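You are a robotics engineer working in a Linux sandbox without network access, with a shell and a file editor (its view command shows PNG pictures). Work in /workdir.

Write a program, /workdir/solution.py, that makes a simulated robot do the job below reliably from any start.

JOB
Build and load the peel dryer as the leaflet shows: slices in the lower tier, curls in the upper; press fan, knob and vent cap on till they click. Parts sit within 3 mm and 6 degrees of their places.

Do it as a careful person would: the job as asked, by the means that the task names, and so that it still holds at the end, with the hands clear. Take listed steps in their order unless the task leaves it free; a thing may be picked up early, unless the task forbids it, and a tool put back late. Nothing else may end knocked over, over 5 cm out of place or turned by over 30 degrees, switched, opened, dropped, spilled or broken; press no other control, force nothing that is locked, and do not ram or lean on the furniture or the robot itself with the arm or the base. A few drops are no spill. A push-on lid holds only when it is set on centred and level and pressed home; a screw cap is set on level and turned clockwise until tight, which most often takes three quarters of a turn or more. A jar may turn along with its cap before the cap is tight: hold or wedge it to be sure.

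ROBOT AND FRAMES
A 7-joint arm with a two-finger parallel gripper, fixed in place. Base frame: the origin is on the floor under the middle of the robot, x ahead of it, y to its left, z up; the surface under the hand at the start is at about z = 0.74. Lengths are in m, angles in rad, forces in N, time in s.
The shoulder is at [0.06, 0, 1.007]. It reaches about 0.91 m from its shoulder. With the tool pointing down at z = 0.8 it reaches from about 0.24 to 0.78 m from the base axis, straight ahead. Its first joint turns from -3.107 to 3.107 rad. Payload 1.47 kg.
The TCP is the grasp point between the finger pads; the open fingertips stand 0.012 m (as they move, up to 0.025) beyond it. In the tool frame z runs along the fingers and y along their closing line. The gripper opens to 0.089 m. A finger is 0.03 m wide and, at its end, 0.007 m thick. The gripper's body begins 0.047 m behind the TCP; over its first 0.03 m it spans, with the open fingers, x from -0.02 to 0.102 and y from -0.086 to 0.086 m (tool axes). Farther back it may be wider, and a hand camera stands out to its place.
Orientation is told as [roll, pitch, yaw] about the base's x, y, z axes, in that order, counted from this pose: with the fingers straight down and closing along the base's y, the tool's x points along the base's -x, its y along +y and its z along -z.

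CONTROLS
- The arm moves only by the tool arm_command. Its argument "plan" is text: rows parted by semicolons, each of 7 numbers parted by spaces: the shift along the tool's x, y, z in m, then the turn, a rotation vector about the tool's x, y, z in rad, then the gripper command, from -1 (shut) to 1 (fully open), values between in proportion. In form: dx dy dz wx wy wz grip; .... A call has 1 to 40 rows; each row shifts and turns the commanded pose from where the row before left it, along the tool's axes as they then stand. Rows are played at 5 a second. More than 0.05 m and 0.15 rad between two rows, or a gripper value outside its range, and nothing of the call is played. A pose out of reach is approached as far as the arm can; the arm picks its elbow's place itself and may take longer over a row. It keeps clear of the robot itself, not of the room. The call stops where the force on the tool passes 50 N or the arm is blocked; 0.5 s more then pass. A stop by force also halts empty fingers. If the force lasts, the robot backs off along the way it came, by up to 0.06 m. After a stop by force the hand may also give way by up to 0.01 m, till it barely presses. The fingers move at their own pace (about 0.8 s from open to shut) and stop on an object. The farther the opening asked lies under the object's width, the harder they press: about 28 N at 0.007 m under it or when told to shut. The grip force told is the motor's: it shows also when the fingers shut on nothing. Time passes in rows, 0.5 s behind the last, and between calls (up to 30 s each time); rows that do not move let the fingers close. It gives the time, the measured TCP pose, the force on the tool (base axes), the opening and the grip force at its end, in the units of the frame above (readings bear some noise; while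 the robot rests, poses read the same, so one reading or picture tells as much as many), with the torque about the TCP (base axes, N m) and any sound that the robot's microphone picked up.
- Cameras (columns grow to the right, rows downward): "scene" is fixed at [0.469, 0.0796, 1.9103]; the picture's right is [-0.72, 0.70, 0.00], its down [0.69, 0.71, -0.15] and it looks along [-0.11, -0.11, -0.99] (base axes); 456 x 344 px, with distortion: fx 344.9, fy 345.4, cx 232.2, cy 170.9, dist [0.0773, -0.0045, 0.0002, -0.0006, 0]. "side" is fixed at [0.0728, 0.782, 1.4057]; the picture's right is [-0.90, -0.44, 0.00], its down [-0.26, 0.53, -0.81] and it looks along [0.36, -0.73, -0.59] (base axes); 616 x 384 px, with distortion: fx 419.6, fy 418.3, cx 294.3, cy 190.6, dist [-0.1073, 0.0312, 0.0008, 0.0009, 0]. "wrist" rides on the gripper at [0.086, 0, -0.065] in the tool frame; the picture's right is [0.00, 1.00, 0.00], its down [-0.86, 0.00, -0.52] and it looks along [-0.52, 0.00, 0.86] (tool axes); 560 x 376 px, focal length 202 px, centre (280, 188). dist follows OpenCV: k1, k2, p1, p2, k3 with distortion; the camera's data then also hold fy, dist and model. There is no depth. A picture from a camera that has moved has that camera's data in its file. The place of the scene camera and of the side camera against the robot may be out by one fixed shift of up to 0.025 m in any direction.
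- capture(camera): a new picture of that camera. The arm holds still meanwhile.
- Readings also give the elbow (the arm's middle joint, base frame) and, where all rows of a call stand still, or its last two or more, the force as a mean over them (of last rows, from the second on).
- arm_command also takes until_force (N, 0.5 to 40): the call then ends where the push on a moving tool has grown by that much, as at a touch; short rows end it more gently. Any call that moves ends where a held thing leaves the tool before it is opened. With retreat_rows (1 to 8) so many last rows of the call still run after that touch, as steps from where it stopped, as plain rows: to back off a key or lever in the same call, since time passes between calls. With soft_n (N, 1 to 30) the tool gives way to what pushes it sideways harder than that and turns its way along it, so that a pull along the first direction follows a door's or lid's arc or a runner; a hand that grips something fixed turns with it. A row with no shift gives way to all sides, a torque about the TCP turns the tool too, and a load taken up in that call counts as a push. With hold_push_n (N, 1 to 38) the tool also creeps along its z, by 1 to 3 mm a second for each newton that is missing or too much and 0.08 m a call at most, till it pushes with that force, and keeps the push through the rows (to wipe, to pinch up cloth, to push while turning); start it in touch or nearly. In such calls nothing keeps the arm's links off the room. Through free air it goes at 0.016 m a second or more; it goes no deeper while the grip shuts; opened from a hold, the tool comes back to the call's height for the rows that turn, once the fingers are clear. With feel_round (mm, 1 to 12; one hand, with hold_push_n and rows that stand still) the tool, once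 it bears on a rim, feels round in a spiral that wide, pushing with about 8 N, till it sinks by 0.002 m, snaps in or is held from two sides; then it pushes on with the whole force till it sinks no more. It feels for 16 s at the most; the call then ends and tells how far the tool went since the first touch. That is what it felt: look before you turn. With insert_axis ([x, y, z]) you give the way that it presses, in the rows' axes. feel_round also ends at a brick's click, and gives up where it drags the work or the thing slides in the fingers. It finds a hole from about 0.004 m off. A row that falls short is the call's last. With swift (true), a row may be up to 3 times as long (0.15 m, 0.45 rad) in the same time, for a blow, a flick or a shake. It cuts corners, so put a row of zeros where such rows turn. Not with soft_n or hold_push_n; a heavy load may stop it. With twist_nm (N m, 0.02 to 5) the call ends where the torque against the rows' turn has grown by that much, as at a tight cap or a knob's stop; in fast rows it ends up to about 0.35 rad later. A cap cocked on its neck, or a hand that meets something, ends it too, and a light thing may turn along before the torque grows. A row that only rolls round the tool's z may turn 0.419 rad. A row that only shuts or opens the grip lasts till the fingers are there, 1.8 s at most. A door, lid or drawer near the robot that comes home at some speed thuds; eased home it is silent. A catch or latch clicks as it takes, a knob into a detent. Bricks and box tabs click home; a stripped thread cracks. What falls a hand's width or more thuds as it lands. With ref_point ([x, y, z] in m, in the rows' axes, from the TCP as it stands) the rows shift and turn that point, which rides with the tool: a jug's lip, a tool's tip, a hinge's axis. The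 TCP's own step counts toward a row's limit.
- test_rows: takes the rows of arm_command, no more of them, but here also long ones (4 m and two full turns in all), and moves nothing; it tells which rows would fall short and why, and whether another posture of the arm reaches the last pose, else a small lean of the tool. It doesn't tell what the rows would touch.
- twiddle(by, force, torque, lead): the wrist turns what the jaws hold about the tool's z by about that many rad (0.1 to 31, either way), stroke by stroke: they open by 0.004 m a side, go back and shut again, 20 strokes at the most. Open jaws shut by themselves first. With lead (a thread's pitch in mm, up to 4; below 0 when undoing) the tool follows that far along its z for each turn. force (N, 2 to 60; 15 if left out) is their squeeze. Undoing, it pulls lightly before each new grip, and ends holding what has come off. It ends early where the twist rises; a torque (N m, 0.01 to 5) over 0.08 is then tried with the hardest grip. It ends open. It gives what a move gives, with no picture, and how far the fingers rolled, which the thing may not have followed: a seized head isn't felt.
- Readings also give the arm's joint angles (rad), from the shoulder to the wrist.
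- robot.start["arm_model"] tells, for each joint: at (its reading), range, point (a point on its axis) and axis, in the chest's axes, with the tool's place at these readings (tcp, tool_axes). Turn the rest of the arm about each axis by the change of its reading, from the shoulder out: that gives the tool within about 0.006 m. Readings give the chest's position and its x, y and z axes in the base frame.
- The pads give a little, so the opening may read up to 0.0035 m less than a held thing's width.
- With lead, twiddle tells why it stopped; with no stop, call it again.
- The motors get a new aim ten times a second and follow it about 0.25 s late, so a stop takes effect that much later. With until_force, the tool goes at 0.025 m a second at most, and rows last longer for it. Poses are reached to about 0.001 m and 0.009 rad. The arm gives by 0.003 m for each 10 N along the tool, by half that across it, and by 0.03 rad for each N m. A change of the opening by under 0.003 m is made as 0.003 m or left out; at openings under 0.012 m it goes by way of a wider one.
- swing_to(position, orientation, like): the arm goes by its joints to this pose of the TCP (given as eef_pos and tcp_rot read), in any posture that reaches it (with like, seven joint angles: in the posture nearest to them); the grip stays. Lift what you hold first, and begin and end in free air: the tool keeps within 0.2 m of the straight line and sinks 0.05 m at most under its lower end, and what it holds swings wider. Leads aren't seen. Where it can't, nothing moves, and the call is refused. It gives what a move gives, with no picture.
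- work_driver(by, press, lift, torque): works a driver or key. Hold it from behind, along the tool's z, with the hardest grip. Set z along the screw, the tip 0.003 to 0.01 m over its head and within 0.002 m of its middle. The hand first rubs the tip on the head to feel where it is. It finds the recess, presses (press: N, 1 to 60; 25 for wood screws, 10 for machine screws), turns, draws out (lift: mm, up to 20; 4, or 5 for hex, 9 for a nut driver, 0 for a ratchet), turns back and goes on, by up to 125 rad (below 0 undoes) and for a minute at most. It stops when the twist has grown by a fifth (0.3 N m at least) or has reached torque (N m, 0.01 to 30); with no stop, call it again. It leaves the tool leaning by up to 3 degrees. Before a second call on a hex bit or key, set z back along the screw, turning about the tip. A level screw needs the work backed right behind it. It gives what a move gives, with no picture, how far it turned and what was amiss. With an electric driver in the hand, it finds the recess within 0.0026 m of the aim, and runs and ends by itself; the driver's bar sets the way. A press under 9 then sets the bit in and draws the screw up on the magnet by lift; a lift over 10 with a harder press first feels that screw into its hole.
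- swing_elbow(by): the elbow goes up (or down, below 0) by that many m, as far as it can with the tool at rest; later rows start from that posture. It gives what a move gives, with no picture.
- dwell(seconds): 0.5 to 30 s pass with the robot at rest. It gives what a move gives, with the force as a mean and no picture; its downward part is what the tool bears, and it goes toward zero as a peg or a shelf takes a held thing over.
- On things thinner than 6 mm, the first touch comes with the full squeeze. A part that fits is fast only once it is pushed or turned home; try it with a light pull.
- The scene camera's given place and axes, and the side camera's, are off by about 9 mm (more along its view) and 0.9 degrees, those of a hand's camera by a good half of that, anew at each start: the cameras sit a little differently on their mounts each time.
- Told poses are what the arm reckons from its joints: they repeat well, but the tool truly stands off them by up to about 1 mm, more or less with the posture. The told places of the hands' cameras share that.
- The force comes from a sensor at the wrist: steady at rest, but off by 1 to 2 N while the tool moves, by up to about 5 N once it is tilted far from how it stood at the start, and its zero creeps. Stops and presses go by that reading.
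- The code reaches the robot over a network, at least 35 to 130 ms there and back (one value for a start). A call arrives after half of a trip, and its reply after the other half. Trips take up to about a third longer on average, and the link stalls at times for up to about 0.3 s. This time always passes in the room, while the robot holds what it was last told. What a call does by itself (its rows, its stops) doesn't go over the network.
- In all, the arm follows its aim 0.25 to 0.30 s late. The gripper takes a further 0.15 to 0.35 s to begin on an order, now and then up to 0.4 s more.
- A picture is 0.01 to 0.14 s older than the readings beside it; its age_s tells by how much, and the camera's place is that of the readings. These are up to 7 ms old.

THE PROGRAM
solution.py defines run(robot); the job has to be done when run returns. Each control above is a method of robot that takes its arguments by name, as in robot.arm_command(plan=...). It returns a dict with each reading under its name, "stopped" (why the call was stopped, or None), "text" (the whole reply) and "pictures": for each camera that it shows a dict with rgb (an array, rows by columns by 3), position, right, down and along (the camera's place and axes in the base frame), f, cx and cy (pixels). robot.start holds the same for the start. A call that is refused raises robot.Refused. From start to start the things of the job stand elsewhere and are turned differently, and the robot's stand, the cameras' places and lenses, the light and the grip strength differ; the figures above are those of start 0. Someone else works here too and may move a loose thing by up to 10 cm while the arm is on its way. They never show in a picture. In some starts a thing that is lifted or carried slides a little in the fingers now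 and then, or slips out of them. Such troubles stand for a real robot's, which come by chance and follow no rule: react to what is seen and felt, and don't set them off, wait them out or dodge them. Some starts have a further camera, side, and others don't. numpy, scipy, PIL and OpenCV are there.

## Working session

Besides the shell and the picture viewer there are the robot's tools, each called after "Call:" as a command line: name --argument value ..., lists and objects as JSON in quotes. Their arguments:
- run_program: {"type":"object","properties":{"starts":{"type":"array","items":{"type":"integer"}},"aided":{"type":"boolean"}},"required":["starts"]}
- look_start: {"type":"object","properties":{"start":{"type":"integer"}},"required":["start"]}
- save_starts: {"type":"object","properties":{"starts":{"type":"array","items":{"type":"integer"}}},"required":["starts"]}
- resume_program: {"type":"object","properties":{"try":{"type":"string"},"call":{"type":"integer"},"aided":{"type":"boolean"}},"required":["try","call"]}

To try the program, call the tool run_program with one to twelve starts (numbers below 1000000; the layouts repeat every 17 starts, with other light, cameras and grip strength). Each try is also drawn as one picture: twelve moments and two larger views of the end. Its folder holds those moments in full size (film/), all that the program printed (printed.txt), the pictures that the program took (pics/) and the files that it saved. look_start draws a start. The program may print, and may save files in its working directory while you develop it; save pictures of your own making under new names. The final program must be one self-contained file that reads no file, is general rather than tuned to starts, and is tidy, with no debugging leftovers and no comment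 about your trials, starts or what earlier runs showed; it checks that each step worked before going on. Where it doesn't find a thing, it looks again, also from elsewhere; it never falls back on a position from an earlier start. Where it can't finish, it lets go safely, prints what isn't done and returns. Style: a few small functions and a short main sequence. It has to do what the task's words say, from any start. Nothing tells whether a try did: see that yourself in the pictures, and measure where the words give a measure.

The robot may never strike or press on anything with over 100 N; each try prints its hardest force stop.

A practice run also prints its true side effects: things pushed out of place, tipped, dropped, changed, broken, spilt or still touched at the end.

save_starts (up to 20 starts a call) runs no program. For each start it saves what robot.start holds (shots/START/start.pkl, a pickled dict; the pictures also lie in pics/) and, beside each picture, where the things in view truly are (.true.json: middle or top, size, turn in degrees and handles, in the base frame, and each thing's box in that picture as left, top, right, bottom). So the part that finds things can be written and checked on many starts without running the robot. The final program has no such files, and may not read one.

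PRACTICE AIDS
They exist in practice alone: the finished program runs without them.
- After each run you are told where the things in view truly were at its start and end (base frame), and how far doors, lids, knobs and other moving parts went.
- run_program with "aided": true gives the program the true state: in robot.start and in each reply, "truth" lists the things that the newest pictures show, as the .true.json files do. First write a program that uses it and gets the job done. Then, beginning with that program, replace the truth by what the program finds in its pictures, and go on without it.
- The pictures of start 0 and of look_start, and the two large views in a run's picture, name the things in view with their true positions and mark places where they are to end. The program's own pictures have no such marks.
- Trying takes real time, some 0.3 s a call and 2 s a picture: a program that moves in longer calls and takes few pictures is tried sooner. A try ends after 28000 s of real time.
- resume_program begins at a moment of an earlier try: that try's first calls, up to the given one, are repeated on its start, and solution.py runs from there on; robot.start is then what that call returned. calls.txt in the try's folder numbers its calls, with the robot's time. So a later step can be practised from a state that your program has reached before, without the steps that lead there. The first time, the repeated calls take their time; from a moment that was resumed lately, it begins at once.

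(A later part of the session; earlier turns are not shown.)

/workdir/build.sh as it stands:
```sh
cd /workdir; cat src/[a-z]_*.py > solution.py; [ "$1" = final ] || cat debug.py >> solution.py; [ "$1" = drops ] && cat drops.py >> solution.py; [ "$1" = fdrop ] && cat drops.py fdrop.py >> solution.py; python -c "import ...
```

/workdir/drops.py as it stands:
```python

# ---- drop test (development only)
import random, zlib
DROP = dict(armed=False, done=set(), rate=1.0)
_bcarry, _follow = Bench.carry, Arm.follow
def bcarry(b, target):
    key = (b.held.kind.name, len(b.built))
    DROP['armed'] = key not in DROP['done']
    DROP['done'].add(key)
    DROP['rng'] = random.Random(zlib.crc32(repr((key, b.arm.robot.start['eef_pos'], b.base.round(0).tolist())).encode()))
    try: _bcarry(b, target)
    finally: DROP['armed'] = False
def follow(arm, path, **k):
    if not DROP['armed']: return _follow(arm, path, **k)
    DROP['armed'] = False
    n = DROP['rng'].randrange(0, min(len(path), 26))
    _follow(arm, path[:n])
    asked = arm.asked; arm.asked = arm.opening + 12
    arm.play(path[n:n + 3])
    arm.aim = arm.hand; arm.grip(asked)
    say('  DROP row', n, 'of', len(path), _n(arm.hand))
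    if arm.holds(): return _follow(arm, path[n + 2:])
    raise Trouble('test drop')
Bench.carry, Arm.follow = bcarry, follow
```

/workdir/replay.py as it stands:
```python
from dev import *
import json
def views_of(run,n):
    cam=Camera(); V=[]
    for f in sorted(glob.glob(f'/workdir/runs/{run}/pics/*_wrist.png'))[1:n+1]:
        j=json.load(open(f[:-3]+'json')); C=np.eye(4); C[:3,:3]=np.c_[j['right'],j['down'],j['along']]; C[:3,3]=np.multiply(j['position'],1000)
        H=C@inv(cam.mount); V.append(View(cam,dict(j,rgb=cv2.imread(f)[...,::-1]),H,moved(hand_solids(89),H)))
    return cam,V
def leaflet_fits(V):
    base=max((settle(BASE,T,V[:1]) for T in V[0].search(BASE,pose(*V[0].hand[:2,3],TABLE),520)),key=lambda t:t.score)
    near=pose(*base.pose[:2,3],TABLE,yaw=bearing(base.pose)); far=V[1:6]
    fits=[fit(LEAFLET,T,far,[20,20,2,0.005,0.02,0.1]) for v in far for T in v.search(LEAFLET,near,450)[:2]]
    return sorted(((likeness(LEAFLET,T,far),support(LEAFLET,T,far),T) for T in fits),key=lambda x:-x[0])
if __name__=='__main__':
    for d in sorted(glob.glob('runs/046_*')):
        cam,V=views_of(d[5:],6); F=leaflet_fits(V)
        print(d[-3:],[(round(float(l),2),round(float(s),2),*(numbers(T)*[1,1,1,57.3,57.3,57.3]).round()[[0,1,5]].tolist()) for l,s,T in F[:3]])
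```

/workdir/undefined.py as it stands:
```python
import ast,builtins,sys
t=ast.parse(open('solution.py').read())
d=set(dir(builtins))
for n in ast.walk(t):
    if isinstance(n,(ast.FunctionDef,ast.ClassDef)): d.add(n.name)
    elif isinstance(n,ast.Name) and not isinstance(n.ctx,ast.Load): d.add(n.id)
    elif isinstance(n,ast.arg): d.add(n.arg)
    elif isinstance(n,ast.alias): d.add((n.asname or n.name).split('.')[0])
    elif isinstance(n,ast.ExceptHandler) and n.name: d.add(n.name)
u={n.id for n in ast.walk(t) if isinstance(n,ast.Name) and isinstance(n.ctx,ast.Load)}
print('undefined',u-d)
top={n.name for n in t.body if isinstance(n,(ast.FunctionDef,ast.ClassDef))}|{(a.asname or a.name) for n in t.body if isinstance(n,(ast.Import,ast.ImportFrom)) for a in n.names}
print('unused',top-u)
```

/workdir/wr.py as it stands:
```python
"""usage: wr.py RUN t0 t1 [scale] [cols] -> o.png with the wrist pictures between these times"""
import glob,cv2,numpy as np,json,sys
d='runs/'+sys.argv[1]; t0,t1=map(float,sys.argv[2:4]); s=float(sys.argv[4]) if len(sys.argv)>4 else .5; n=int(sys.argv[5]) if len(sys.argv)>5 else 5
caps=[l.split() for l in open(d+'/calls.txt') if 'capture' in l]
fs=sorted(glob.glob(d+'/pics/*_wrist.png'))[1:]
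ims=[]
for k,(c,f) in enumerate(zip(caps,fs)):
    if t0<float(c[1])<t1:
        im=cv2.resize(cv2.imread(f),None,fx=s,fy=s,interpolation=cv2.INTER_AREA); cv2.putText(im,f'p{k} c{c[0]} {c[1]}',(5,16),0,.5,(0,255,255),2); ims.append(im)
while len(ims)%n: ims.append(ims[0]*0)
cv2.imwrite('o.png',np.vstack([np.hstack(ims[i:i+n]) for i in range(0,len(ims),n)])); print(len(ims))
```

```bash
cd /workdir; grep -vE '^\s+(pic|food|track|grip [0-9]|held|heard|drift)' runs/053_start189/log.txt | grep -v 'move (0.8' | cut -c1-210 | head -60
```

```text
STEP cap
  take call 1
    grip plan [1.7, 0.0, 38.8, 0.0, 20.0, -180.0] part [780.4, -280.2, 744.6, 0.0, -0.0, 0.0] cpu 0.9
    loose [('cap', 862, -240, 740, 0, 0.71)]
   !! plan_grip there is no way to grip the cap
    loose [('fallen cap', 869, -240, 737, 10, 0.65)]
   !! plan_grip there is no way to grip the fallen cap
    hunt [553.5, 13.1, 937.8] [] TRUE []
   !! plan_grip there is no way to grip the fallen cap
   !! travel no clear way
    hunt [865.3, -239.5, 792.0] [] TRUE []
  draw_out call 36
   !! take no cap was found that can be gripped
  recover call 36
  let_go call 36
  inspect 0 built; awry [] loose [] true []
  take call 45
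    loose [('fallen cap', 862, -239, 746, 8, 0.64)]
   !! plan_grip there is no way to grip the fallen cap
    hunt [553.7, 13.3, 937.4] [] TRUE []
   !! plan_grip there is no way to grip the fallen cap
    hunt [859.7, -239.1, 801.0] [('cap', [862.4, -240.2, 739.8, -0.0, 0.0, -0.0], 0.66)] TRUE []
   !! plan_grip there is no way to grip the cap
  draw_out call 83
  slide call 83
      move (4,) {'until_force': 3} True left [0.2, -0.1, 0.1] F [-0.8, 1.0, -0.1]
      move (0.3,) {'until_force': 2} False left [-0.0, 0.1, -4.5] F [-1.0, 1.0, 0.7]
      move (np.float64(1.5384615384615374),) {'hold_push_n': 2, 'insert_axis': [-0.0, 0.6457460821575256, 0.7635522230851052]} True left [-0.7, 1.3, -0.1] F [0.3, 1.0, 1.9]
   !! travel no clear way
    hunt [806.1, -260.4, 770.0] [('cap', [806.0, -262.3, 740.2, 0.0, 0.0, 0.0], 0.69)] TRUE []
    grip plan [-3.2, -1.8, 39.3, -0.0, -35.0, 30.0] part [806.0, -262.3, 740.2, 0.0, 0.0, 0.0] cpu 1.5
    loose [('cap', 806, -262, 740, 0, 0.63)]
    grip plan [-3.2, -1.8, 39.3, -0.0, -35.0, 30.0] part [806.2, -262.0, 740.1, 0.0, -0.0, 0.0] cpu 1.2
    grip plan [-3.2, -1.8, 39.3, -0.0, -35.0, 30.0] part [805.7, -262.4, 740.7, 0.0, -0.0, 0.0] cpu 0.6
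      move (2.5,) {'until_force': 5} True left [0.1, 0.7, -0.3] F [-0.5, 0.3, -0.4]
  seat_part call 114
      move (5,) {'until_force': 4} True left [-0.5, -0.0, -0.7] F [0.3, -0.6, -0.3]
      move (2,) {'until_force': 3} True left [-0.7, -0.2, -0.1] F [0.7, -0.3, -0.2]
      move (0.6,) {'until_force': 3} False left [0.2, 0.1, -5.9] F [0.4, -0.7, 0.7]
    lower 0 True [-0.4, -0.1, 1.9, -0.1, 0.1, 0.1]
  let_go call 126
  press_home call 129
      move (5,) {'until_force': 5} True left [0.1, 0.1, 0.4] F [-0.5, 0.1, 0.3]
  pressed True snap max 20.0
      move (3,) {'until_force': 3} True left [0.1, -0.1, 0.1] F [-0.2, -0.2, 0.0]
END filter 1.6; fan 0.9; guard 1.1; tier 0.3 0.9; slice 1.3/1.1 1.2/0.9 0.3/0.1 1.4/1.1; curl 1.4/0.9 0.4/1.1 1.3/1.4 1.5/0.9; lid 0.9; cap 0.9
```

```bash
cd /workdir && rm -rf old/src_v12 && cp -r src old/src_v12 && sh build.sh final && cp solution.py old/final_c.py && python undefined.py && awk 'length>135{print FILENAME": "FNR" "length}' src/*.py; wc -l solution.py; sed -n '/^# -* sliding/,/^def measure/p' solution.py; cat meas.py; head -3 m046.txt | cut -c1-300
```

```text
undefined set()
unused {'run'}
1494 solution.py
# ---------------------------------------------------------------- sliding

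def reach_down(bench, tips, opening, shift=pose()):
    """Brings the fingers over the one of these fingertip poses that leaves most room, shifted too. Returns the hand's pose there."""
    points, solids, hands = hand_points(opening), np.array(bench.obstacles()), [T @ pose(z=fingertip(opening)) for T in tips]

    def extra(T, _):
        way = [T, shift @ T, pose(z=70) @ T, pose(z=60) @ shift @ T]
        return crowding(points, way, solids) if not grounded(T, points) and bench.arm.reaches(*way) else np.inf

    hand = cheapest([(awkwardness(T), T) for T in hands], extra)[1]
    if hand is None:
        raise Trouble("the fingers cannot reach the part")
    bench.arm.grip(opening)
    bench.travel(pose(z=70) @ hand)
    return hand


def slide(bench, tips, opening, shift):
    """Sets the fingers lightly on a part, in one of these fingertip poses, and draws it along by the shift."""
    arm, hand = bench.arm, reach_down(bench, tips, opening, shift)
    arm.move(hand, 4, until_force=3)
    if distance(arm.hand, hand) < 8 and not arm.move(pose(z=-8) @ hand, 0.3, until_force=2):
        arm.move(shift @ arm.aim, max(0.4, apart(shift, pose()) / 39), hold_push_n=2, insert_axis=arm.downward())
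        arm.aim = arm.hand
    arm.move(pose(z=60) @ arm.aim, 5)
    arm.grip(60)


def coax(bench, thing, seat, attempt):
    """Slides a piece of food to its seat; a slice that is far off is tipped a little, to pass the grid."""
    height, place = thing.kind.bounds[:, 2].max(), bench.base @ seat
    top, shift = pose(*apply(thing.pose, [0, 0, height / 2]) + [0, 0, height / 2 + 4]), pose(*(place - thing.pose)[:2, 3])
    if thing.kind is SLICE and apart(thing.pose, place) > 4 and attempt % 3:
        side = top @ pose(yaw=numbers(bench.base)[5] + np.arctan2(seat[1, 3], seat[0, 3]) + 1.1 * (-1) ** attempt) @ pose(16)
        slide(bench, [side @ pose(pitch=0.12) @ pose(-15, yaw=yaw) for yaw in (0, pi)], 0, shift)
    else:
        slide(bench, [top @ turn for turn in thing.kind.turns], 14, shift)


def draw_out(bench, step):
    """Slides a part that cannot be gripped where it lies some way toward the other parts' places, and looks for it there."""
    parts = [thing for thing in bench.listed(step.forms) if thing.pose[2, 3] < TABLE + 20]
    if not parts:
        return
    bench.loose.remove(parts[0])
    points, solids = apply(parts[0].pose, parts[0].kind.bounds), np.array(bench.obstacles())
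    at = pose(*points[:, :2].mean(axis=0), TABLE)
    top = at @ pose(z=points[:, 2].max() + 4 - TABLE, yaw=bearing(at))
    tips = [top @ pose(pitch=lean, yaw=yaw) @ pose(-7 if quarter % 2 else -15, yaw=quarter * pi / 2)
            for lean, yaw, quarter in product(np.arange(0.1, 1.2, 0.15), np.arange(24) * pi / 12, range(4))]
    headings = {0.4 * round(np.arctan2(*(spot - at)[1::-1, 3]) / 0.4) for spot in bench.spots if apart(spot, at) > 50}
    for end in by_merit(bench, step.kind, [at @ pose(60 * cos(heading), 60 * sin(heading)) for heading in headings]):
        with suppress(Trouble):
            if all(clearance(apply(T, points), solids) > -2 for T in between(pose(), end @ inv(at), 10)):
                slide(bench, tips, 0, end @ inv(at))
                bench.hunt(step.forms, pose(z=30) @ end)
                return


# ---------------------------------------------------------------- taking

def choose(bench, step, seats):
    """The part of the step's kind to take next, and the hand's pose on it; None if there is none."""
    for part in sorted(bench.listed(step.forms), key=lambda thing: (thing.score < 0.6, apart(thing.pose, bench.base))):
        with suppress(Trouble):
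            return part, plan_grip(bench, step, seats, part, 0, rough=True)
    return None, None


def find(bench, step, seats):
    """Goes to look down on a part of the step's kind. Returns the part and the picture."""
    searches = [lambda: bench.survey(step.forms), lambda: bench.hunt(step.forms, bench.base @ step.seats[0] @ pose(z=50)),
                lambda: bench.recheck(step.forms, bench.listed(step.forms)), lambda: draw_out(bench, step)]
    for _ in range(10):
        part, hand = choose(bench, step, seats)
        if part is None and not searches:
            break
        if part is None:
            searches.pop(0)()
            continue
        bench.travel(top_view(part.kind, hand))
        view = bench.look()
        bench.refresh([view], 150)
        for thing in [thing for thing in bench.loose if thing.kind is part.kind and apart(thing.pose, part.pose) < 15]:
            if thing.score > SURE:
                return thing, view
            bench.loose.remove(thing)
    raise Trouble(f"no {step.kind.name} was found that can be gripped")


def measure(bench, step, seats, part, top):
import numpy as np,sys
# start: base x y yaw; filter; guard; tier up; 4 slices; tier low; 4 curls; lid; fan; cap  (mm)
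for line in open(sys.argv[1]):
    n,*v=line.split(); v=np.array(v,float); a=np.radians(v[2]); R=np.array([[np.cos(a),-np.sin(a)],[np.sin(a),np.cos(a)]])
    P=(v[3:].reshape(-1,2)-v[:2])@R-[-8,24]
    q=lambda p:np.hypot(*(np.abs(p)-31).T)
    print(n,'filter %.1f guard %.1f tiers %.1f %.1f lid %.1f fan %.1f cap %.1f'%(np.hypot(*(P[0]-[78.7,0])),*np.hypot(*P[[1,7,2,12,13,14]].T)),
      'slices %.1f (in tier %.1f) curls %.1f (in tier %.1f)'%(q(P[3:7]).max(),q(P[3:7]-P[7]).max(),q(P[8:12]).max(),q(P[8:12]-P[2]).max()),
      len({tuple(s) for s in np.sign(P[3:7])})==len({tuple(s) for s in np.sign(P[8:12])})==4)
171 403 351 -45 469 319 413 373 414 374 415 419 459 374 415 330 371 375 415 374 370 375 413 332 415 418 458 375 413 374 414 374 413 374
172 530 6 -93 551 -65 554 13 554 13 587 43 585 -20 522 -17 525 46 555 13 586 43 525 45 522 -16 583 -19 555 13 554 13 555 13
173 397 -22 -118 385 -95 423 -26 422 -26 379 -40 463 -14 433 -68 409 14 421 -26 379 -39 464 -13 434 -69 409 16 422 -26 422 -26 422 -26
```

Call:
run_program --starts '[195,196,197,198,199,200,201,202,203,204,205,206]'

```text
start 195: the program ran to its end; ended at 1205 s after 668 calls; force stops 0; side effects: none; picture: runs/054_start195/film.png
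truly, at the start (base frame, m): peel dryer base middle [0.531, 0.344, 0.776], turned -36.0 degrees; air filter middle [0.883, 0.132, 0.775], turned -45.0 degrees; fan guard middle [0.278, 0.452, 0.756], turned -35.0 degrees; drying tier middle [0.168, 0.581, 0.768], turned -44.0 degrees; mandarin slice middle [0.565, 0.161, 0.759], turned -45.0 degrees; mandarin slice middle [0.622, 0.104, 0.759], turned -45.0 degrees; mandarin slice middle [0.678, 0.047, 0.759], turned -45.0 degrees; mandarin slice middle [0.735, -0.009, 0.759], turned -45.0 degrees; drying tier middle [0.45, 0.523, 0.768], turned -45.0 degrees; peel curl middle [0.64, 0.235, 0.759], turned -45.0 degrees; peel curl middle [0.672, 0.157, 0.759], turned -54.0 degrees; peel curl middle [0.642, -0.014, 0.759], turned 37.0 degrees; peel curl middle [0.733, 0.188, 0.759], turned -81.0 degrees; dryer lid middle [0.312, 0.668, 0.759], turned 127.0 degrees; fan middle [0.703, 0.288, 0.758], turned 168.0 degrees; vent cap middle [0.796, 0.25, 0.758], turned -4.0 degrees
truly, at the end (base frame, m): peel dryer base middle [0.53, 0.344, 0.776], turned -36.0 degrees; air filter middle [0.601, 0.322, 0.773], turned -36.0 degrees; fan guard middle [0.539, 0.368, 0.796], turned -36.0 degrees; drying tier middle [0.539, 0.368, 0.86], turned -36.0 degrees; mandarin slice middle [0.581, 0.373, 0.816], turned -50.0 degrees; mandarin slice middle [0.494, 0.362, 0.816], turned -81.0 degrees; mandarin slice middle [0.532, 0.411, 0.816], turned 23.0 degrees; mandarin slice middle [0.543, 0.323, 0.816], turned 54.0 degrees; drying tier middle [0.538, 0.367, 0.826], turned -36.0 degrees; peel curl middle [0.496, 0.361, 0.857], turned -51.0 degrees; peel curl middle [0.582, 0.372, 0.857], turned -61.0 degrees; peel curl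 middle [0.545, 0.324, 0.857], turned -135.0 degrees; peel curl middle [0.532, 0.411, 0.857], turned -86.0 degrees; dryer lid middle [0.539, 0.368, 0.885], turned 144.0 degrees; fan middle [0.538, 0.368, 0.775], turned 148.0 degrees; vent cap middle [0.539, 0.368, 0.897], turned 41.0 degrees
Trying again: the fingers missed the curl.
Trying again: the fingers missed the curl.
The dryer is built and loaded.

start 196: the program ran to its end; ended at 1288 s after 718 calls; force stops 0; side effects: none; picture: runs/054_start196/film.png
truly, at the start (base frame, m): peel dryer base middle [0.525, 0.06, 0.776], turned -90.0 degrees; air filter middle [0.57, -0.325, 0.775], turned -89.0 degrees; fan guard middle [0.374, 0.257, 0.756], turned -90.0 degrees; drying tier middle [0.349, 0.478, 0.768], turned -45.0 degrees; mandarin slice middle [0.362, -0.082, 0.759], turned -89.0 degrees; mandarin slice middle [0.363, -0.162, 0.759], turned -89.0 degrees; mandarin slice middle [0.364, -0.242, 0.759], turned -89.0 degrees; mandarin slice middle [0.365, -0.322, 0.759], turned -89.0 degrees; drying tier middle [0.522, 0.248, 0.768], turned -90.0 degrees; peel curl middle [0.286, -0.083, 0.757], turned -97.0 degrees; peel curl middle [0.467, -0.121, 0.759], turned 3.0 degrees; peel curl middle [0.475, -0.182, 0.759], turned -144.0 degrees; peel curl middle [0.297, -0.183, 0.759], turned -5.0 degrees; dryer lid middle [0.576, 0.453, 0.759], turned 136.0 degrees; fan middle [0.596, -0.103, 0.758], turned 2.0 degrees; vent cap middle [0.59, -0.172, 0.758], turned 4.0 degrees
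truly, at the end (base frame, m): peel dryer base middle [0.525, 0.06, 0.776], turned -90.0 degrees; air filter middle [0.549, -0.01, 0.773], turned -90.0 degrees; fan guard middle [0.55, 0.068, 0.796], turned -90.0 degrees; drying tier middle [0.55, 0.067, 0.86], turned -90.0 degrees; mandarin slice middle [0.582, 0.099, 0.816], turned 122.0 degrees; mandarin slice middle [0.579, 0.036, 0.816], turned -38.0 degrees; mandarin slice middle [0.518, 0.038, 0.816], turned 14.0 degrees; mandarin slice middle [0.519, 0.099, 0.816], turned -83.0 degrees; drying tier middle [0.55, 0.067, 0.826], turned -90.0 degrees; peel curl middle [0.581, 0.035, 0.857], turned -111.0 degrees; peel curl middle [0.581, 0.099, 0.857], turned 93.0 degrees; peel curl middle [0.519, 0.037, 0.857], turned -70.0 degrees; peel curl middle [0.519, 0.099, 0.857], turned 70.0 degrees; dryer lid middle [0.55, 0.068, 0.885], turned 90.0 degrees; fan middle [0.549, 0.068, 0.775], turned 47.0 degrees; vent cap middle [0.55, 0.068, 0.897], turned 6.0 degrees
Trying again: the fingers missed the slice.
Trying again: the part slipped out of the fingers.
Trying again: the part slipped out of the fingers.
The dryer is built and loaded.

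start 197: the program ran to its end; ended at 1295 s after 707 calls; force stops 0; side effects: none; picture: runs/054_start197/film.png
truly, at the start (base frame, m): peel dryer base middle [0.487, -0.045, 0.776], turned -89.0 degrees; air filter middle [0.568, -0.431, 0.775], turned -90.0 degrees; fan guard middle [0.33, 0.136, 0.756], turned 85.0 degrees; drying tier middle [0.367, 0.357, 0.768], turned 107.0 degrees; mandarin slice middle [0.363, -0.186, 0.759], turned -90.0 degrees; mandarin slice middle [0.363, -0.266, 0.759], turned -90.0 degrees; mandarin slice middle [0.363, -0.346, 0.759], turned -90.0 degrees; mandarin slice middle [0.363, -0.426, 0.759], turned -90.0 degrees; drying tier middle [0.538, 0.151, 0.768], turned -90.0 degrees; peel curl middle [0.438, -0.424, 0.759], turned 9.0 degrees; peel curl middle [0.487, -0.24, 0.759], turned 33.0 degrees; peel curl middle [0.468, -0.345, 0.759], turned 50.0 degrees; peel curl middle [0.283, -0.252, 0.756], turned -51.0 degrees; dryer lid middle [0.549, 0.328, 0.759], turned 5.0 degrees; fan middle [0.731, -0.344, 0.75], turned 178.0 degrees; vent cap middle [0.587, -0.247, 0.758], turned -93.0 degrees
truly, at the end (base frame, m): peel dryer base middle [0.487, -0.045, 0.776], turned -89.0 degrees; air filter middle [0.512, -0.115, 0.773], turned -89.0 degrees; fan guard middle [0.51, -0.037, 0.796], turned -179.0 degrees; drying tier middle [0.51, -0.037, 0.86], turned 91.0 degrees; mandarin slice middle [0.542, -0.068, 0.816], turned -103.0 degrees; mandarin slice middle [0.479, -0.007, 0.816], turned -14.0 degrees; mandarin slice middle [0.541, -0.007, 0.816], turned 1.0 degrees; mandarin slice middle [0.479, -0.07, 0.816], turned 151.0 degrees; drying tier middle [0.51, -0.038, 0.826],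 turned -179.0 degrees; peel curl middle [0.54, -0.005, 0.857], turned 101.0 degrees; peel curl middle [0.542, -0.067, 0.857], turned 19.0 degrees; peel curl middle [0.479, -0.006, 0.857], turned 51.0 degrees; peel curl middle [0.48, -0.07, 0.857], turned 27.0 degrees; dryer lid middle [0.51, -0.036, 0.885], turned 1.0 degrees; fan middle [0.511, -0.037, 0.775], turned -15.0 degrees; vent cap middle [0.51, -0.036, 0.897], turned -62.0 degrees
Trying again: the part slipped out of the fingers.
Trying again: the part slipped out of the fingers.
Trying again: the part slipped out of the fingers.
The dryer is built and loaded.

start 198: the program ran to its end; ended at 1301 s after 708 calls; force stops 0; side effects: none; picture: runs/054_start198/film.png
truly, at the start (base frame, m): peel dryer base middle [0.428, -0.028, 0.776], turned -88.0 degrees; air filter middle [0.518, -0.431, 0.775], turned -90.0 degrees; fan guard middle [0.32, 0.172, 0.756], turned -88.0 degrees; drying tier middle [0.315, 0.342, 0.768], turned -88.0 degrees; mandarin slice middle [0.313, -0.186, 0.759], turned -90.0 degrees; mandarin slice middle [0.313, -0.266, 0.759], turned -90.0 degrees; mandarin slice middle [0.313, -0.346, 0.759], turned -90.0 degrees; mandarin slice middle [0.313, -0.426, 0.759], turned -90.0 degrees; drying tier middle [0.49, 0.177, 0.768], turned -88.0 degrees; peel curl middle [0.423, -0.154, 0.759], turned -139.0 degrees; peel curl middle [0.234, -0.246, 0.757], turned 21.0 degrees; peel curl middle [0.418, -0.345, 0.759], turned 50.0 degrees; peel curl middle [0.443, -0.423, 0.759], turned -158.0 degrees; dryer lid middle [0.517, 0.373, 0.759], turned 150.0 degrees; fan middle [0.533, -0.197, 0.758], turned -9.0 degrees; vent cap middle [0.682, -0.294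, 0.75], turned 178.0 degrees
truly, at the end (base frame, m): peel dryer base middle [0.428, -0.028, 0.776], turned -88.0 degrees; air filter middle [0.455, -0.097, 0.773], turned -88.0 degrees; fan guard middle [0.451, -0.019, 0.796], turned 2.0 degrees; drying tier middle [0.452, -0.02, 0.86], turned -178.0 degrees; mandarin slice middle [0.419, 0.01, 0.816], turned 47.0 degrees; mandarin slice middle [0.482, -0.051, 0.816], turned -76.0 degrees; mandarin slice middle [0.481, 0.013, 0.816], turned 16.0 degrees; mandarin slice middle [0.42, -0.052, 0.816], turned 16.0 degrees; drying tier middle [0.451, -0.02, 0.826], turned -88.0 degrees; peel curl middle [0.419, 0.011, 0.857], turned -88.0 degrees; peel curl middle [0.482, -0.049, 0.857], turned -26.0 degrees; peel curl middle [0.481, 0.013, 0.857], turned 142.0 degrees; peel curl middle [0.421, -0.052, 0.857], turned -95.0 degrees; dryer lid middle [0.452, -0.019, 0.885], turned 92.0 degrees; fan middle [0.451, -0.019, 0.775], turned -22.0 degrees; vent cap middle [0.452, -0.019, 0.897], turned -53.0 degrees
Trying again: the fingers missed the slice.
Trying again: the part slipped out of the fingers.
Trying again: the cap is not where it seemed.
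The dryer is built and loaded.

start 199: the program ran to its end; ended at 1163 s after 649 calls; force stops 0; side effects: none; picture: runs/054_start199/film.png
truly, at the start (base frame, m): peel dryer base middle [0.466, -0.092, 0.776], turned -89.0 degrees; air filter middle [0.568, -0.481, 0.775], turned -90.0 degrees; fan guard middle [0.364, 0.085, 0.756], turned -87.0 degrees; drying tier middle [0.341, 0.259, 0.768], turned 27.0 degrees; mandarin slice middle [0.363, -0.236, 0.759], turned -90.0 degrees; mandarin slice middle [0.363, -0.316, 0.759], turned -90.0 degrees; mandarin slice middle [0.363, -0.396, 0.759], turned -90.0 degrees; mandarin slice middle [0.363, -0.476, 0.759], turned -90.0 degrees; drying tier middle [0.533, 0.094, 0.768], turned -87.0 degrees; peel curl middle [0.284, -0.475, 0.757], turned 14.0 degrees; peel curl middle [0.293, -0.346, 0.759], turned 39.0 degrees; peel curl middle [0.468, -0.395, 0.759], turned 50.0 degrees; peel curl middle [0.455, -0.472, 0.759], turned -3.0 degrees; dryer lid middle [0.537, 0.285, 0.759], turned 171.0 degrees; fan middle [0.542, -0.239, 0.758], turned -107.0 degrees; vent cap middle [0.694, -0.358, 0.75], turned 172.0 degrees
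truly, at the end (base frame, m): peel dryer base middle [0.466, -0.092, 0.776], turned -89.0 degrees; air filter middle [0.49, -0.161, 0.773], turned -89.0 degrees; fan guard middle [0.489, -0.084, 0.796], turned -179.0 degrees; drying tier middle [0.49, -0.084, 0.86], turned 1.0 degrees; mandarin slice middle [0.459, -0.052, 0.816], turned -59.0 degrees; mandarin slice middle [0.521, -0.114, 0.816], turned -75.0 degrees; mandarin slice middle [0.521, -0.052, 0.816], turned 15.0 degrees; mandarin slice middle [0.46, -0.115, 0.816], turned 15.0 degrees; drying tier middle [0.49, -0.084, 0.826], turned -89.0 degrees; peel curl middle [0.459, -0.115, 0.857], turned 105.0 degrees; peel curl middle [0.459, -0.052, 0.857], turned 54.0 degrees; peel curl middle [0.521, -0.115, 0.857], turned 50.0 degrees; peel curl middle [0.521, -0.051, 0.857], turned 87.0 degrees; dryer lid middle [0.49, -0.083, 0.885], turned -179.0 degrees; fan middle [0.489, -0.083, 0.775], turned -122.0 degrees; vent cap middle [0.49, -0.083, 0.897], turned -157.0 degrees
Trying again: the part slipped out of the fingers.
The dryer is built and loaded.

start 200: the program ran to its end; ended at 1206 s after 696 calls; force stops 0; side effects: none; picture: runs/054_start200/film.png
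truly, at the start (base frame, m): peel dryer base middle [0.474, 0.353, 0.776], turned -45.0 degrees; air filter middle [0.812, 0.132, 0.775], turned -45.0 degrees; fan guard middle [0.257, 0.4, 0.756], turned -41.0 degrees; drying tier middle [0.129, 0.513, 0.768], turned -41.0 degrees; mandarin slice middle [0.494, 0.161, 0.759], turned -45.0 degrees; mandarin slice middle [0.551, 0.104, 0.759], turned -45.0 degrees; mandarin slice middle [0.607, 0.047, 0.759], turned -45.0 degrees; mandarin slice middle [0.664, -0.009, 0.759], turned -45.0 degrees; drying tier middle [0.369, 0.528, 0.768], turned -41.0 degrees; peel curl middle [0.561, 0.206, 0.759], turned -117.0 degrees; peel curl middle [0.625, 0.178, 0.759], turned 25.0 degrees; peel curl middle [0.491, 0.047, 0.756], turned -103.0 degrees; peel curl middle [0.75, 0.052, 0.759], turned 76.0 degrees; dryer lid middle [0.227, 0.683, 0.759], turned 74.0 degrees; fan middle [0.643, 0.306, 0.758], turned -45.0 degrees; vent cap middle [0.69, 0.212, 0.758], turned 14.0 degrees
truly, at the end (base frame, m): peel dryer base middle [0.474, 0.353, 0.776], turned -45.0 degrees; air filter middle [0.54, 0.321, 0.773], turned -45.0 degrees; fan guard middle [0.485, 0.377, 0.796], turned -45.0 degrees; drying tier middle [0.485, 0.375, 0.86], turned -45.0 degrees; mandarin slice middle [0.528, 0.377, 0.816], turned -59.0 degrees; mandarin slice middle [0.441, 0.376, 0.816], turned 169.0 degrees; mandarin slice middle [0.485, 0.42, 0.816], turned 45.0 degrees; mandarin slice middle [0.485, 0.333, 0.816], turned 46.0 degrees; drying tier middle [0.485, 0.376, 0.826], turned -45.0 degrees; peel curl middle [0.53, 0.375, 0.857], turned -132.0 degrees; peel curl middle [0.442, 0.375, 0.857], turned 11.0 degrees; peel curl middle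 [0.485, 0.419, 0.857], turned -27.0 degrees; peel curl middle [0.484, 0.331, 0.857], turned 167.0 degrees; dryer lid middle [0.485, 0.376, 0.885], turned 45.0 degrees; fan middle [0.485, 0.376, 0.775], turned -90.0 degrees; vent cap middle [0.485, 0.376, 0.897], turned 43.0 degrees
Trying again: the part slipped out of the fingers.
Trying again: the part slipped out of the fingers.
The dryer is built and loaded.

start 201: the program ran to its end; ended at 1234 s after 525 calls; force stops 0; side effects: none; picture: runs/054_start201/film.png
truly, at the start (base frame, m): peel dryer base middle [0.394, 0.419, 0.776], turned -49.0 degrees; air filter middle [0.742, 0.203, 0.775], turned -45.0 degrees; fan guard middle [0.189, 0.473, 0.756], turned -45.0 degrees; drying tier middle [0.052, 0.64, 0.768], turned 84.0 degrees; mandarin slice middle [0.424, 0.231, 0.759], turned -45.0 degrees; mandarin slice middle [0.48, 0.175, 0.759], turned -45.0 degrees; mandarin slice middle [0.537, 0.118, 0.759], turned -45.0 degrees; mandarin slice middle [0.593, 0.062, 0.759], turned -45.0 degrees; drying tier middle [0.309, 0.593, 0.768], turned -45.0 degrees; peel curl middle [0.478, 0.302, 0.759], turned -160.0 degrees; peel curl middle [0.533, 0.225, 0.759], turned 47.0 degrees; peel curl middle [0.584, 0.188, 0.759], turned 154.0 degrees; peel curl middle [0.557, -0.019, 0.755], turned -56.0 degrees; dryer lid middle [0.2, 0.782, 0.757], turned -128.0 degrees; fan middle [0.697, 0.245, 0.758], turned -131.0 degrees; vent cap middle [0.607, 0.262, 0.758], turned -78.0 degrees
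truly, at the end (base frame, m): peel dryer base middle [0.394, 0.419, 0.776], turned -49.0 degrees; air filter middle [0.458, 0.382, 0.773], turned -49.0 degrees; fan guard middle [0.189, 0.473, 0.756], turned -45.0 degrees; drying tier middle [0.052, 0.64, 0.768], turned 84.0 degrees; mandarin slice middle [0.424, 0.231, 0.759], turned -45.0 degrees; mandarin slice middle [0.48, 0.175, 0.759], turned -45.0 degrees; mandarin slice middle [0.537, 0.118, 0.759], turned -45.0 degrees; mandarin slice middle [0.593, 0.062, 0.759], turned -45.0 degrees; drying tier middle [0.309, 0.593, 0.768], turned -45.0 degrees; peel curl middle [0.478, 0.302, 0.759], turned -160.0 degrees; peel curl middle [0.533, 0.225, 0.759], turned 48.0 degrees; peel curl middle [0.584, 0.188, 0.759], turned 155.0 degrees; peel curl middle [0.557, -0.019, 0.755], turned -56.0 degrees; dryer lid middle [0.2, 0.782, 0.757], turned -128.0 degrees; fan middle [0.697, 0.245, 0.758], turned -131.0 degrees; vent cap middle [0.607, 0.262, 0.758], turned -78.0 degrees
Trying again: the knob is not where it seemed.
Trying again: the fallen knob is not where it seemed.
Trying again: no knob was found that can be gripped.
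Trying again: no knob was found that can be gripped.
Trying again: no knob was found that can be gripped.
Trying again: no knob was found that can be gripped.
Trying again: no knob was found that can be gripped.
Trying again: no knob was found that can be gripped.
Trying again: no knob was found that can be gripped.
Trying again: no knob was found that can be gripped.
Trying again: no knob was found that can be gripped.
Stopped: the knob could not be fitted. Not done: knob, fan, guard, tier, slice, tier, curl, lid, cap.

start 202: the program ran to its end; ended at 1094 s after 628 calls; force stops 0; side effects: none; picture: runs/054_start202/film.png
truly, at the start (base frame, m): peel dryer base middle [0.513, -0.091, 0.776], turned -91.0 degrees; air filter middle [0.56, -0.491, 0.775], turned -91.0 degrees; fan guard middle [0.343, 0.108, 0.756], turned -121.0 degrees; drying tier middle [0.396, 0.339, 0.768], turned -153.0 degrees; mandarin slice middle [0.359, -0.243, 0.759], turned -91.0 degrees; mandarin slice middle [0.358, -0.323, 0.759], turned -91.0 degrees; mandarin slice middle [0.357, -0.403, 0.759], turned -91.0 degrees; mandarin slice middle [0.355, -0.483, 0.759], turned -91.0 degrees; drying tier middle [0.543, 0.116, 0.768], turned -90.0 degrees; peel curl middle [0.494, -0.295, 0.759], turned 36.0 degrees; peel curl middle [0.291, -0.424, 0.759], turned -115.0 degrees; peel curl middle [0.284, -0.327, 0.757], turned 89.0 degrees; peel curl middle [0.293, -0.226, 0.759], turned 174.0 degrees; dryer lid middle [0.602, 0.293, 0.759], turned -19.0 degrees; fan middle [0.567, -0.248, 0.758], turned -91.0 degrees; vent cap middle [0.719, -0.391, 0.75], turned -121.0 degrees
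truly, at the end (base frame, m): peel dryer base middle [0.513, -0.091, 0.776], turned -91.0 degrees; air filter middle [0.536, -0.161, 0.773], turned -91.0 degrees; fan guard middle [0.537, -0.083, 0.796], turned 89.0 degrees; drying tier middle [0.538, -0.083, 0.86], turned 179.0 degrees; mandarin slice middle [0.568, -0.115, 0.816], turned -92.0 degrees; mandarin slice middle [0.507, -0.052, 0.816], turned -78.0 degrees; mandarin slice middle [0.57, -0.053, 0.816], turned -33.0 degrees; mandarin slice middle [0.507, -0.115, 0.816], turned 13.0 degrees; drying tier middle [0.538, -0.084, 0.826], turned -91.0 degrees; peel curl middle [0.569, -0.114, 0.857], turned 20.0 degrees; peel curl middle [0.569, -0.053, 0.857], turned -14.0 degrees; peel curl middle [0.507, -0.114, 0.857], turned 154.0 degrees; peel curl middle [0.508, -0.051, 0.857], turned 129.0 degrees; dryer lid middle [0.537, -0.082, 0.885], turned -91.0 degrees; fan middle [0.537, -0.083, 0.775], turned -107.0 degrees; vent cap middle [0.537, -0.082, 0.897], turned 58.0 degrees
The dryer is built and loaded.

start 203: the program ran to its end; ended at 1141 s after 649 calls; force stops 0; side effects: none; picture: runs/054_start203/film.png
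truly, at the start (base frame, m): peel dryer base middle [0.474, -0.081, 0.776], turned -95.0 degrees; air filter middle [0.568, -0.481, 0.775], turned -90.0 degrees; fan guard middle [0.347, 0.135, 0.756], turned 92.0 degrees; drying tier middle [0.379, 0.296, 0.768], turned -96.0 degrees; mandarin slice middle [0.363, -0.236, 0.759], turned -90.0 degrees; mandarin slice middle [0.363, -0.316, 0.759], turned -90.0 degrees; mandarin slice middle [0.363, -0.396, 0.759], turned -90.0 degrees; mandarin slice middle [0.363, -0.476, 0.759], turned -90.0 degrees; drying tier middle [0.538, 0.101, 0.768], turned -90.0 degrees; peel curl middle [0.441, -0.384, 0.759], turned 180.0 degrees; peel curl middle [0.501, -0.302, 0.759], turned -134.0 degrees; peel curl middle [0.287, -0.204, 0.756], turned 133.0 degrees; peel curl middle [0.452, -0.492, 0.759], turned 75.0 degrees; dryer lid middle [0.596, 0.301, 0.758], turned -170.0 degrees; fan middle [0.591, -0.31, 0.758], turned -76.0 degrees; vent cap middle [0.735, -0.45, 0.75], turned 175.0 degrees
truly, at the end (base frame, m): peel dryer base middle [0.474, -0.081, 0.776], turned -95.0 degrees; air filter middle [0.491, -0.153, 0.773], turned -96.0 degrees; fan guard middle [0.498, -0.076, 0.796], turned -5.0 degrees; drying tier middle [0.499, -0.076, 0.86], turned 175.0 degrees; mandarin slice middle [0.526, -0.109, 0.816], turned -96.0 degrees; mandarin slice middle [0.47, -0.043, 0.816], turned -81.0 degrees; mandarin slice middle [0.533, -0.047, 0.816], turned 9.0 degrees; mandarin slice middle [0.465, -0.104, 0.816], turned 7.0 degrees; drying tier middle [0.498, -0.076, 0.826], turned -95.0 degrees; peel curl middle [0.534, -0.048, 0.857], turned -96.0 degrees; peel curl middle [0.527, -0.11, 0.857], turned -154.0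 degrees; peel curl middle [0.471, -0.042, 0.857], turned -95.0 degrees; peel curl middle [0.465, -0.104, 0.857], turned 159.0 degrees; dryer lid middle [0.499, -0.075, 0.885], turned 175.0 degrees; fan middle [0.499, -0.076, 0.775], turned -97.0 degrees; vent cap middle [0.499, -0.075, 0.897], turned 6.0 degrees
The dryer is built and loaded.

start 204: the program ran to its end; ended at 1079 s after 623 calls; force stops 0; side effects: none; picture: runs/054_start204/film.png
truly, at the start (base frame, m): peel dryer base middle [0.44, -0.029, 0.776], turned -88.0 degrees; air filter middle [0.568, -0.431, 0.775], turned -90.0 degrees; fan guard middle [0.351, 0.175, 0.756], turned -94.0 degrees; drying tier middle [0.362, 0.344, 0.768], turned -94.0 degrees; mandarin slice middle [0.363, -0.186, 0.759], turned -90.0 degrees; mandarin slice middle [0.363, -0.266, 0.759], turned -90.0 degrees; mandarin slice middle [0.363, -0.346, 0.759], turned -90.0 degrees; mandarin slice middle [0.363, -0.426, 0.759], turned -90.0 degrees; drying tier middle [0.521, 0.164, 0.768], turned -94.0 degrees; peel curl middle [0.426, -0.196, 0.759], turned -1.0 degrees; peel curl middle [0.296, -0.288, 0.759], turned 116.0 degrees; peel curl middle [0.497, -0.335, 0.759], turned -44.0 degrees; peel curl middle [0.432, -0.415, 0.759], turned -52.0 degrees; dryer lid middle [0.53, 0.377, 0.759], turned 8.0 degrees; fan middle [0.676, -0.332, 0.75], turned 19.0 degrees; vent cap middle [0.736, -0.41, 0.75], turned 69.0 degrees
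truly, at the end (base frame, m): peel dryer base middle [0.44, -0.029, 0.776], turned -89.0 degrees; air filter middle [0.466, -0.099, 0.773], turned -89.0 degrees; fan guard middle [0.463, -0.02, 0.796], turned -179.0 degrees; drying tier middle [0.464, -0.02, 0.86], turned -178.0 degrees; mandarin slice middle [0.495, -0.051, 0.816], turned -103.0 degrees; mandarin slice middle [0.493, 0.01, 0.816], turned -29.0 degrees; mandarin slice middle [0.432, 0.01, 0.816], turned -74.0 degrees; mandarin slice middle [0.432, -0.052, 0.816], turned -44.0 degrees; drying tier middle [0.463, -0.02, 0.826], turned -89.0 degrees; peel curl middle [0.495, -0.05, 0.857], turned -16.0 degrees; peel curl middle [0.493, 0.012, 0.857], turned -153.0 degrees; peel curl middle [0.432, 0.01, 0.857], turned -58.0 degrees; peel curl middle [0.434, -0.052, 0.857], turned 44.0 degrees; dryer lid middle [0.463, -0.019, 0.885], turned 2.0 degrees; fan middle [0.463, -0.02, 0.775], turned 6.0 degrees; vent cap middle [0.463, -0.019, 0.897], turned 98.0 degrees
The dryer is built and loaded.

start 205: the program ran to its end; ended at 1310 s after 752 calls; force stops 0; side effects: none; picture: runs/054_start205/film.png
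truly, at the start (base frame, m): peel dryer base middle [0.403, 0.353, 0.776], turned -45.0 degrees; air filter middle [0.742, 0.132, 0.775], turned -45.0 degrees; fan guard middle [0.171, 0.371, 0.756], turned 144.0 degrees; drying tier middle [0.036, 0.51, 0.768], turned 49.0 degrees; mandarin slice middle [0.424, 0.161, 0.759], turned -45.0 degrees; mandarin slice middle [0.48, 0.104, 0.759], turned -45.0 degrees; mandarin slice middle [0.537, 0.047, 0.759], turned -45.0 degrees; mandarin slice middle [0.593, -0.009, 0.759], turned -45.0 degrees; drying tier middle [0.309, 0.523, 0.768], turned -45.0 degrees; peel curl middle [0.398, 0.069, 0.756], turned -35.0 degrees; peel curl middle [0.571, -0.082, 0.756], turned 37.0 degrees; peel curl middle [0.498, 0.189, 0.759], turned 94.0 degrees; peel curl middle [0.548, 0.15, 0.759], turned -36.0 degrees; dryer lid middle [0.159, 0.675, 0.759], turned -51.0 degrees; fan middle [0.568, 0.332, 0.758], turned -56.0 degrees; vent cap middle [0.706, 0.18, 0.758], turned -103.0 degrees
truly, at the end (base frame, m): peel dryer base middle [0.403, 0.353, 0.776], turned -45.0 degrees; air filter middle [0.47, 0.321, 0.773], turned -45.0 degrees; fan guard middle [0.414, 0.376, 0.796], turned 135.0 degrees; drying tier middle [0.414, 0.376, 0.86], turned 46.0 degrees; mandarin slice middle [0.414, 0.42, 0.816], turned 32.0 degrees; mandarin slice middle [0.459, 0.377, 0.816], turned -58.0 degrees; mandarin slice middle [0.414, 0.332, 0.816], turned 60.0 degrees; mandarin slice middle [0.371, 0.375, 0.816], turned 46.0 degrees; drying tier middle [0.414, 0.376, 0.826], turned -44.0 degrees; peel curl middle [0.415, 0.331, 0.857], turned -151.0 degrees; peel curl middle [0.371, 0.374, 0.857], turned 47.0 degrees; peel curl middle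 [0.413, 0.419, 0.857], turned 171.0 degrees; peel curl middle [0.457, 0.376, 0.857], turned -50.0 degrees; dryer lid middle [0.415, 0.375, 0.885], turned -44.0 degrees; fan middle [0.414, 0.376, 0.775], turned 19.0 degrees; vent cap middle [0.415, 0.375, 0.897], turned -72.0 degrees
Trying again: the fingers missed the slice.
The dryer is built and loaded.

start 206: the program ran to its end; ended at 1281 s after 750 calls; force stops 0; side effects: none; picture: runs/054_start206/film.png
truly, at the start (base frame, m): peel dryer base middle [0.53, 0.006, 0.776], turned -92.0 degrees; air filter middle [0.618, -0.381, 0.775], turned -90.0 degrees; fan guard middle [0.372, 0.197, 0.756], turned -10.0 degrees; drying tier middle [0.394, 0.438, 0.768], turned 25.0 degrees; mandarin slice middle [0.413, -0.136, 0.759], turned -90.0 degrees; mandarin slice middle [0.413, -0.216, 0.759], turned -90.0 degrees; mandarin slice middle [0.413, -0.296, 0.759], turned -90.0 degrees; mandarin slice middle [0.413, -0.376, 0.759], turned -90.0 degrees; drying tier middle [0.589, 0.209, 0.768], turned -90.0 degrees; peel curl middle [0.549, -0.211, 0.759], turned -79.0 degrees; peel curl middle [0.351, -0.329, 0.759], turned -85.0 degrees; peel curl middle [0.49, -0.277, 0.759], turned 70.0 degrees; peel curl middle [0.491, -0.363, 0.759], turned -163.0 degrees; dryer lid middle [0.635, 0.394, 0.759], turned 77.0 degrees; fan middle [0.562, -0.14, 0.758], turned 7.0 degrees; vent cap middle [0.782, -0.281, 0.75], turned 97.0 degrees
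truly, at the end (base frame, m): peel dryer base middle [0.53, 0.005, 0.776], turned -92.0 degrees; air filter middle [0.551, -0.065, 0.773], turned -92.0 degrees; fan guard middle [0.554, 0.013, 0.796], turned -2.0 degrees; drying tier middle [0.554, 0.012, 0.86], turned -2.0 degrees; mandarin slice middle [0.586, 0.042, 0.816], turned -16.0 degrees; mandarin slice middle [0.584, -0.02, 0.816], turned -106.0 degrees; mandarin slice middle [0.527, 0.045, 0.816], turned -17.0 degrees; mandarin slice middle [0.521, -0.017, 0.816], turned 12.0 degrees; drying tier middle [0.554, 0.012, 0.826], turned -92.0 degrees; peel curl middle [0.587, 0.043, 0.857], turned -7.0 degrees; peel curl middle [0.524, 0.044, 0.857], turned -87.0 degrees; peel curl middle [0.585, -0.021, 0.857], turned 143.0 degrees; peel curl middle [0.521, -0.017, 0.857], turned -76.0 degrees; dryer lid middle [0.554, 0.013, 0.885], turned -2.0 degrees; fan middle [0.554, 0.013, 0.775], turned 95.0 degrees; vent cap middle [0.554, 0.013, 0.897], turned 103.0 degrees
Trying again: the slice did not lift.
Trying again: the fingers missed the slice.
Trying again: the fingers missed the slice.
Trying again: the part slipped out of the fingers.
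Trying again: the fingers missed the curl.
The dryer is built and loaded.
```

```bash
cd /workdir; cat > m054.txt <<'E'
195 530 344 -36 601 322 539 368 539 368 581 373 494 362 532 411 543 323 538 367 496 361 582 372 545 324 532 411 539 368 538 368 539 368
196 525 60 -90 549 -10 550 68 550 67 582 99 579 36 518 38 519 99 550 67 581 35 581 99 519 37 519 99 550 68 549 68 550 68
197 487 -45 -89 512 -115 510 -37 510 -37 542 -68 479 -7 541 -7 479 -70 510 -38 540 -5 542 -67 479 -6 480 -70 510 -36 511 -37 510 -36
198 428 -28 -88 455 -97 451 -19 452 -20 419 10 482 -51 481 13 420 -52 451 -20 419 11 482 -49 481 13 421 -52 452 -19 451 -19 452 -19
199 466 -92 -89 490 -161 489 -84 490 -84 459 -52 521 -114 521 -52 460 -115 490 -84 459 -115 459 -52 521 -115 521 -51 490 -83 489 -83 490 -83
200 474 353 -45 540 321 485 377 485 375 528 377 441 376 485 420 485 333 485 376 530 375 442 375 485 419 484 331 485 376 485 376 485 376
202 513 -91 -91 536 -161 537 -83 538 -83 568 -115 507 -52 570 -53 507 -115 538 -84 569 -114 569 -53 507 -114 508 -51 537 -82 537 -83 537 -82
203 474 -81 -95 491 -153 498 -76 499 -76 526 -109 470 -43 533 -47 465 -104 498 -76 534 -48 527 -110 471 -42 465 -104 499 -75 499 -76 499 -75
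204 440 -29 -89 466 -99 463 -20 464 -20 495 -51 493 10 432 10 432 -52 463 -20 495 -50 493 12 432 10 434 -52 463 -19 463 -20 463 -19
205 403 353 -45 470 321 414 376 414 376 414 420 459 377 414 332 371 375 414 376 415 331 371 374 413 419 457 376 415 375 414 376 415 375
206 530 5 -92 551 -65 554 13 554 12 586 42 584 -20 527 45 521 -17 554 12 587 43 524 44 585 -21 521 -17 554 13 554 13 554 13
E
python meas.py m054.txt; (python leaf.py 054 > leaf054.txt 2>&1 &); python wr.py 054_start201 150 480 0.5 4
```

```text
195 filter 0.3 guard 1.4 tiers 1.2 1.4 lid 1.4 fan 0.4 cap 1.4 slices 2.4 (in tier 2.0) curls 3.2 (in tier 2.9) True
196 filter 0.7 guard 1.0 tiers 1.4 1.4 lid 1.0 fan 0.0 cap 1.0 slices 2.0 (in tier 2.2) curls 2.2 (in tier 1.0) True
197 filter 0.4 guard 1.0 tiers 1.7 1.0 lid 1.0 fan 0.4 cap 1.0 slices 2.3 (in tier 0.8) curls 1.9 (in tier 1.5) True
198 filter 1.0 guard 0.7 tiers 1.1 0.9 lid 0.3 fan 0.7 cap 0.3 slices 2.6 (in tier 1.5) curls 1.8 (in tier 2.3) True
199 filter 1.8 guard 1.0 tiers 0.4 0.4 lid 0.6 fan 1.0 cap 0.6 slices 1.3 (in tier 1.6) curls 1.3 (in tier 1.6) True
200 filter 1.4 guard 1.4 tiers 0.5 0.7 lid 0.5 fan 0.5 cap 0.5 slices 1.8 (in tier 1.3) curls 1.5 (in tier 1.2) True
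202 filter 1.1 guard 0.4 tiers 1.0 1.0 lid 1.4 fan 0.4 cap 1.4 slices 1.8 (in tier 0.8) curls 1.7 (in tier 0.8) True
203 filter 0.9 guard 1.1 tiers 1.1 1.0 lid 0.4 fan 1.0 cap 0.4 slices 1.5 (in tier 1.6) curls 2.1 (in tier 1.4) True
204 filter 0.8 guard 1.0 tiers 1.0 0.6 lid 1.8 fan 1.0 cap 1.8 slices 1.6 (in tier 1.6) curls 1.7 (in tier 1.5) True
205 filter 1.0 guard 0.5 tiers 0.5 0.5 lid 0.9 fan 0.5 cap 0.9 slices 1.6 (in tier 1.5) curls 1.7 (in tier 2.2) True
206 filter 1.6 guard 0.9 tiers 0.3 0.3 lid 0.9 fan 0.9 cap 0.9 slices 2.7 (in tier 3.0) curls 1.4 (in tier 1.4) True
40
```

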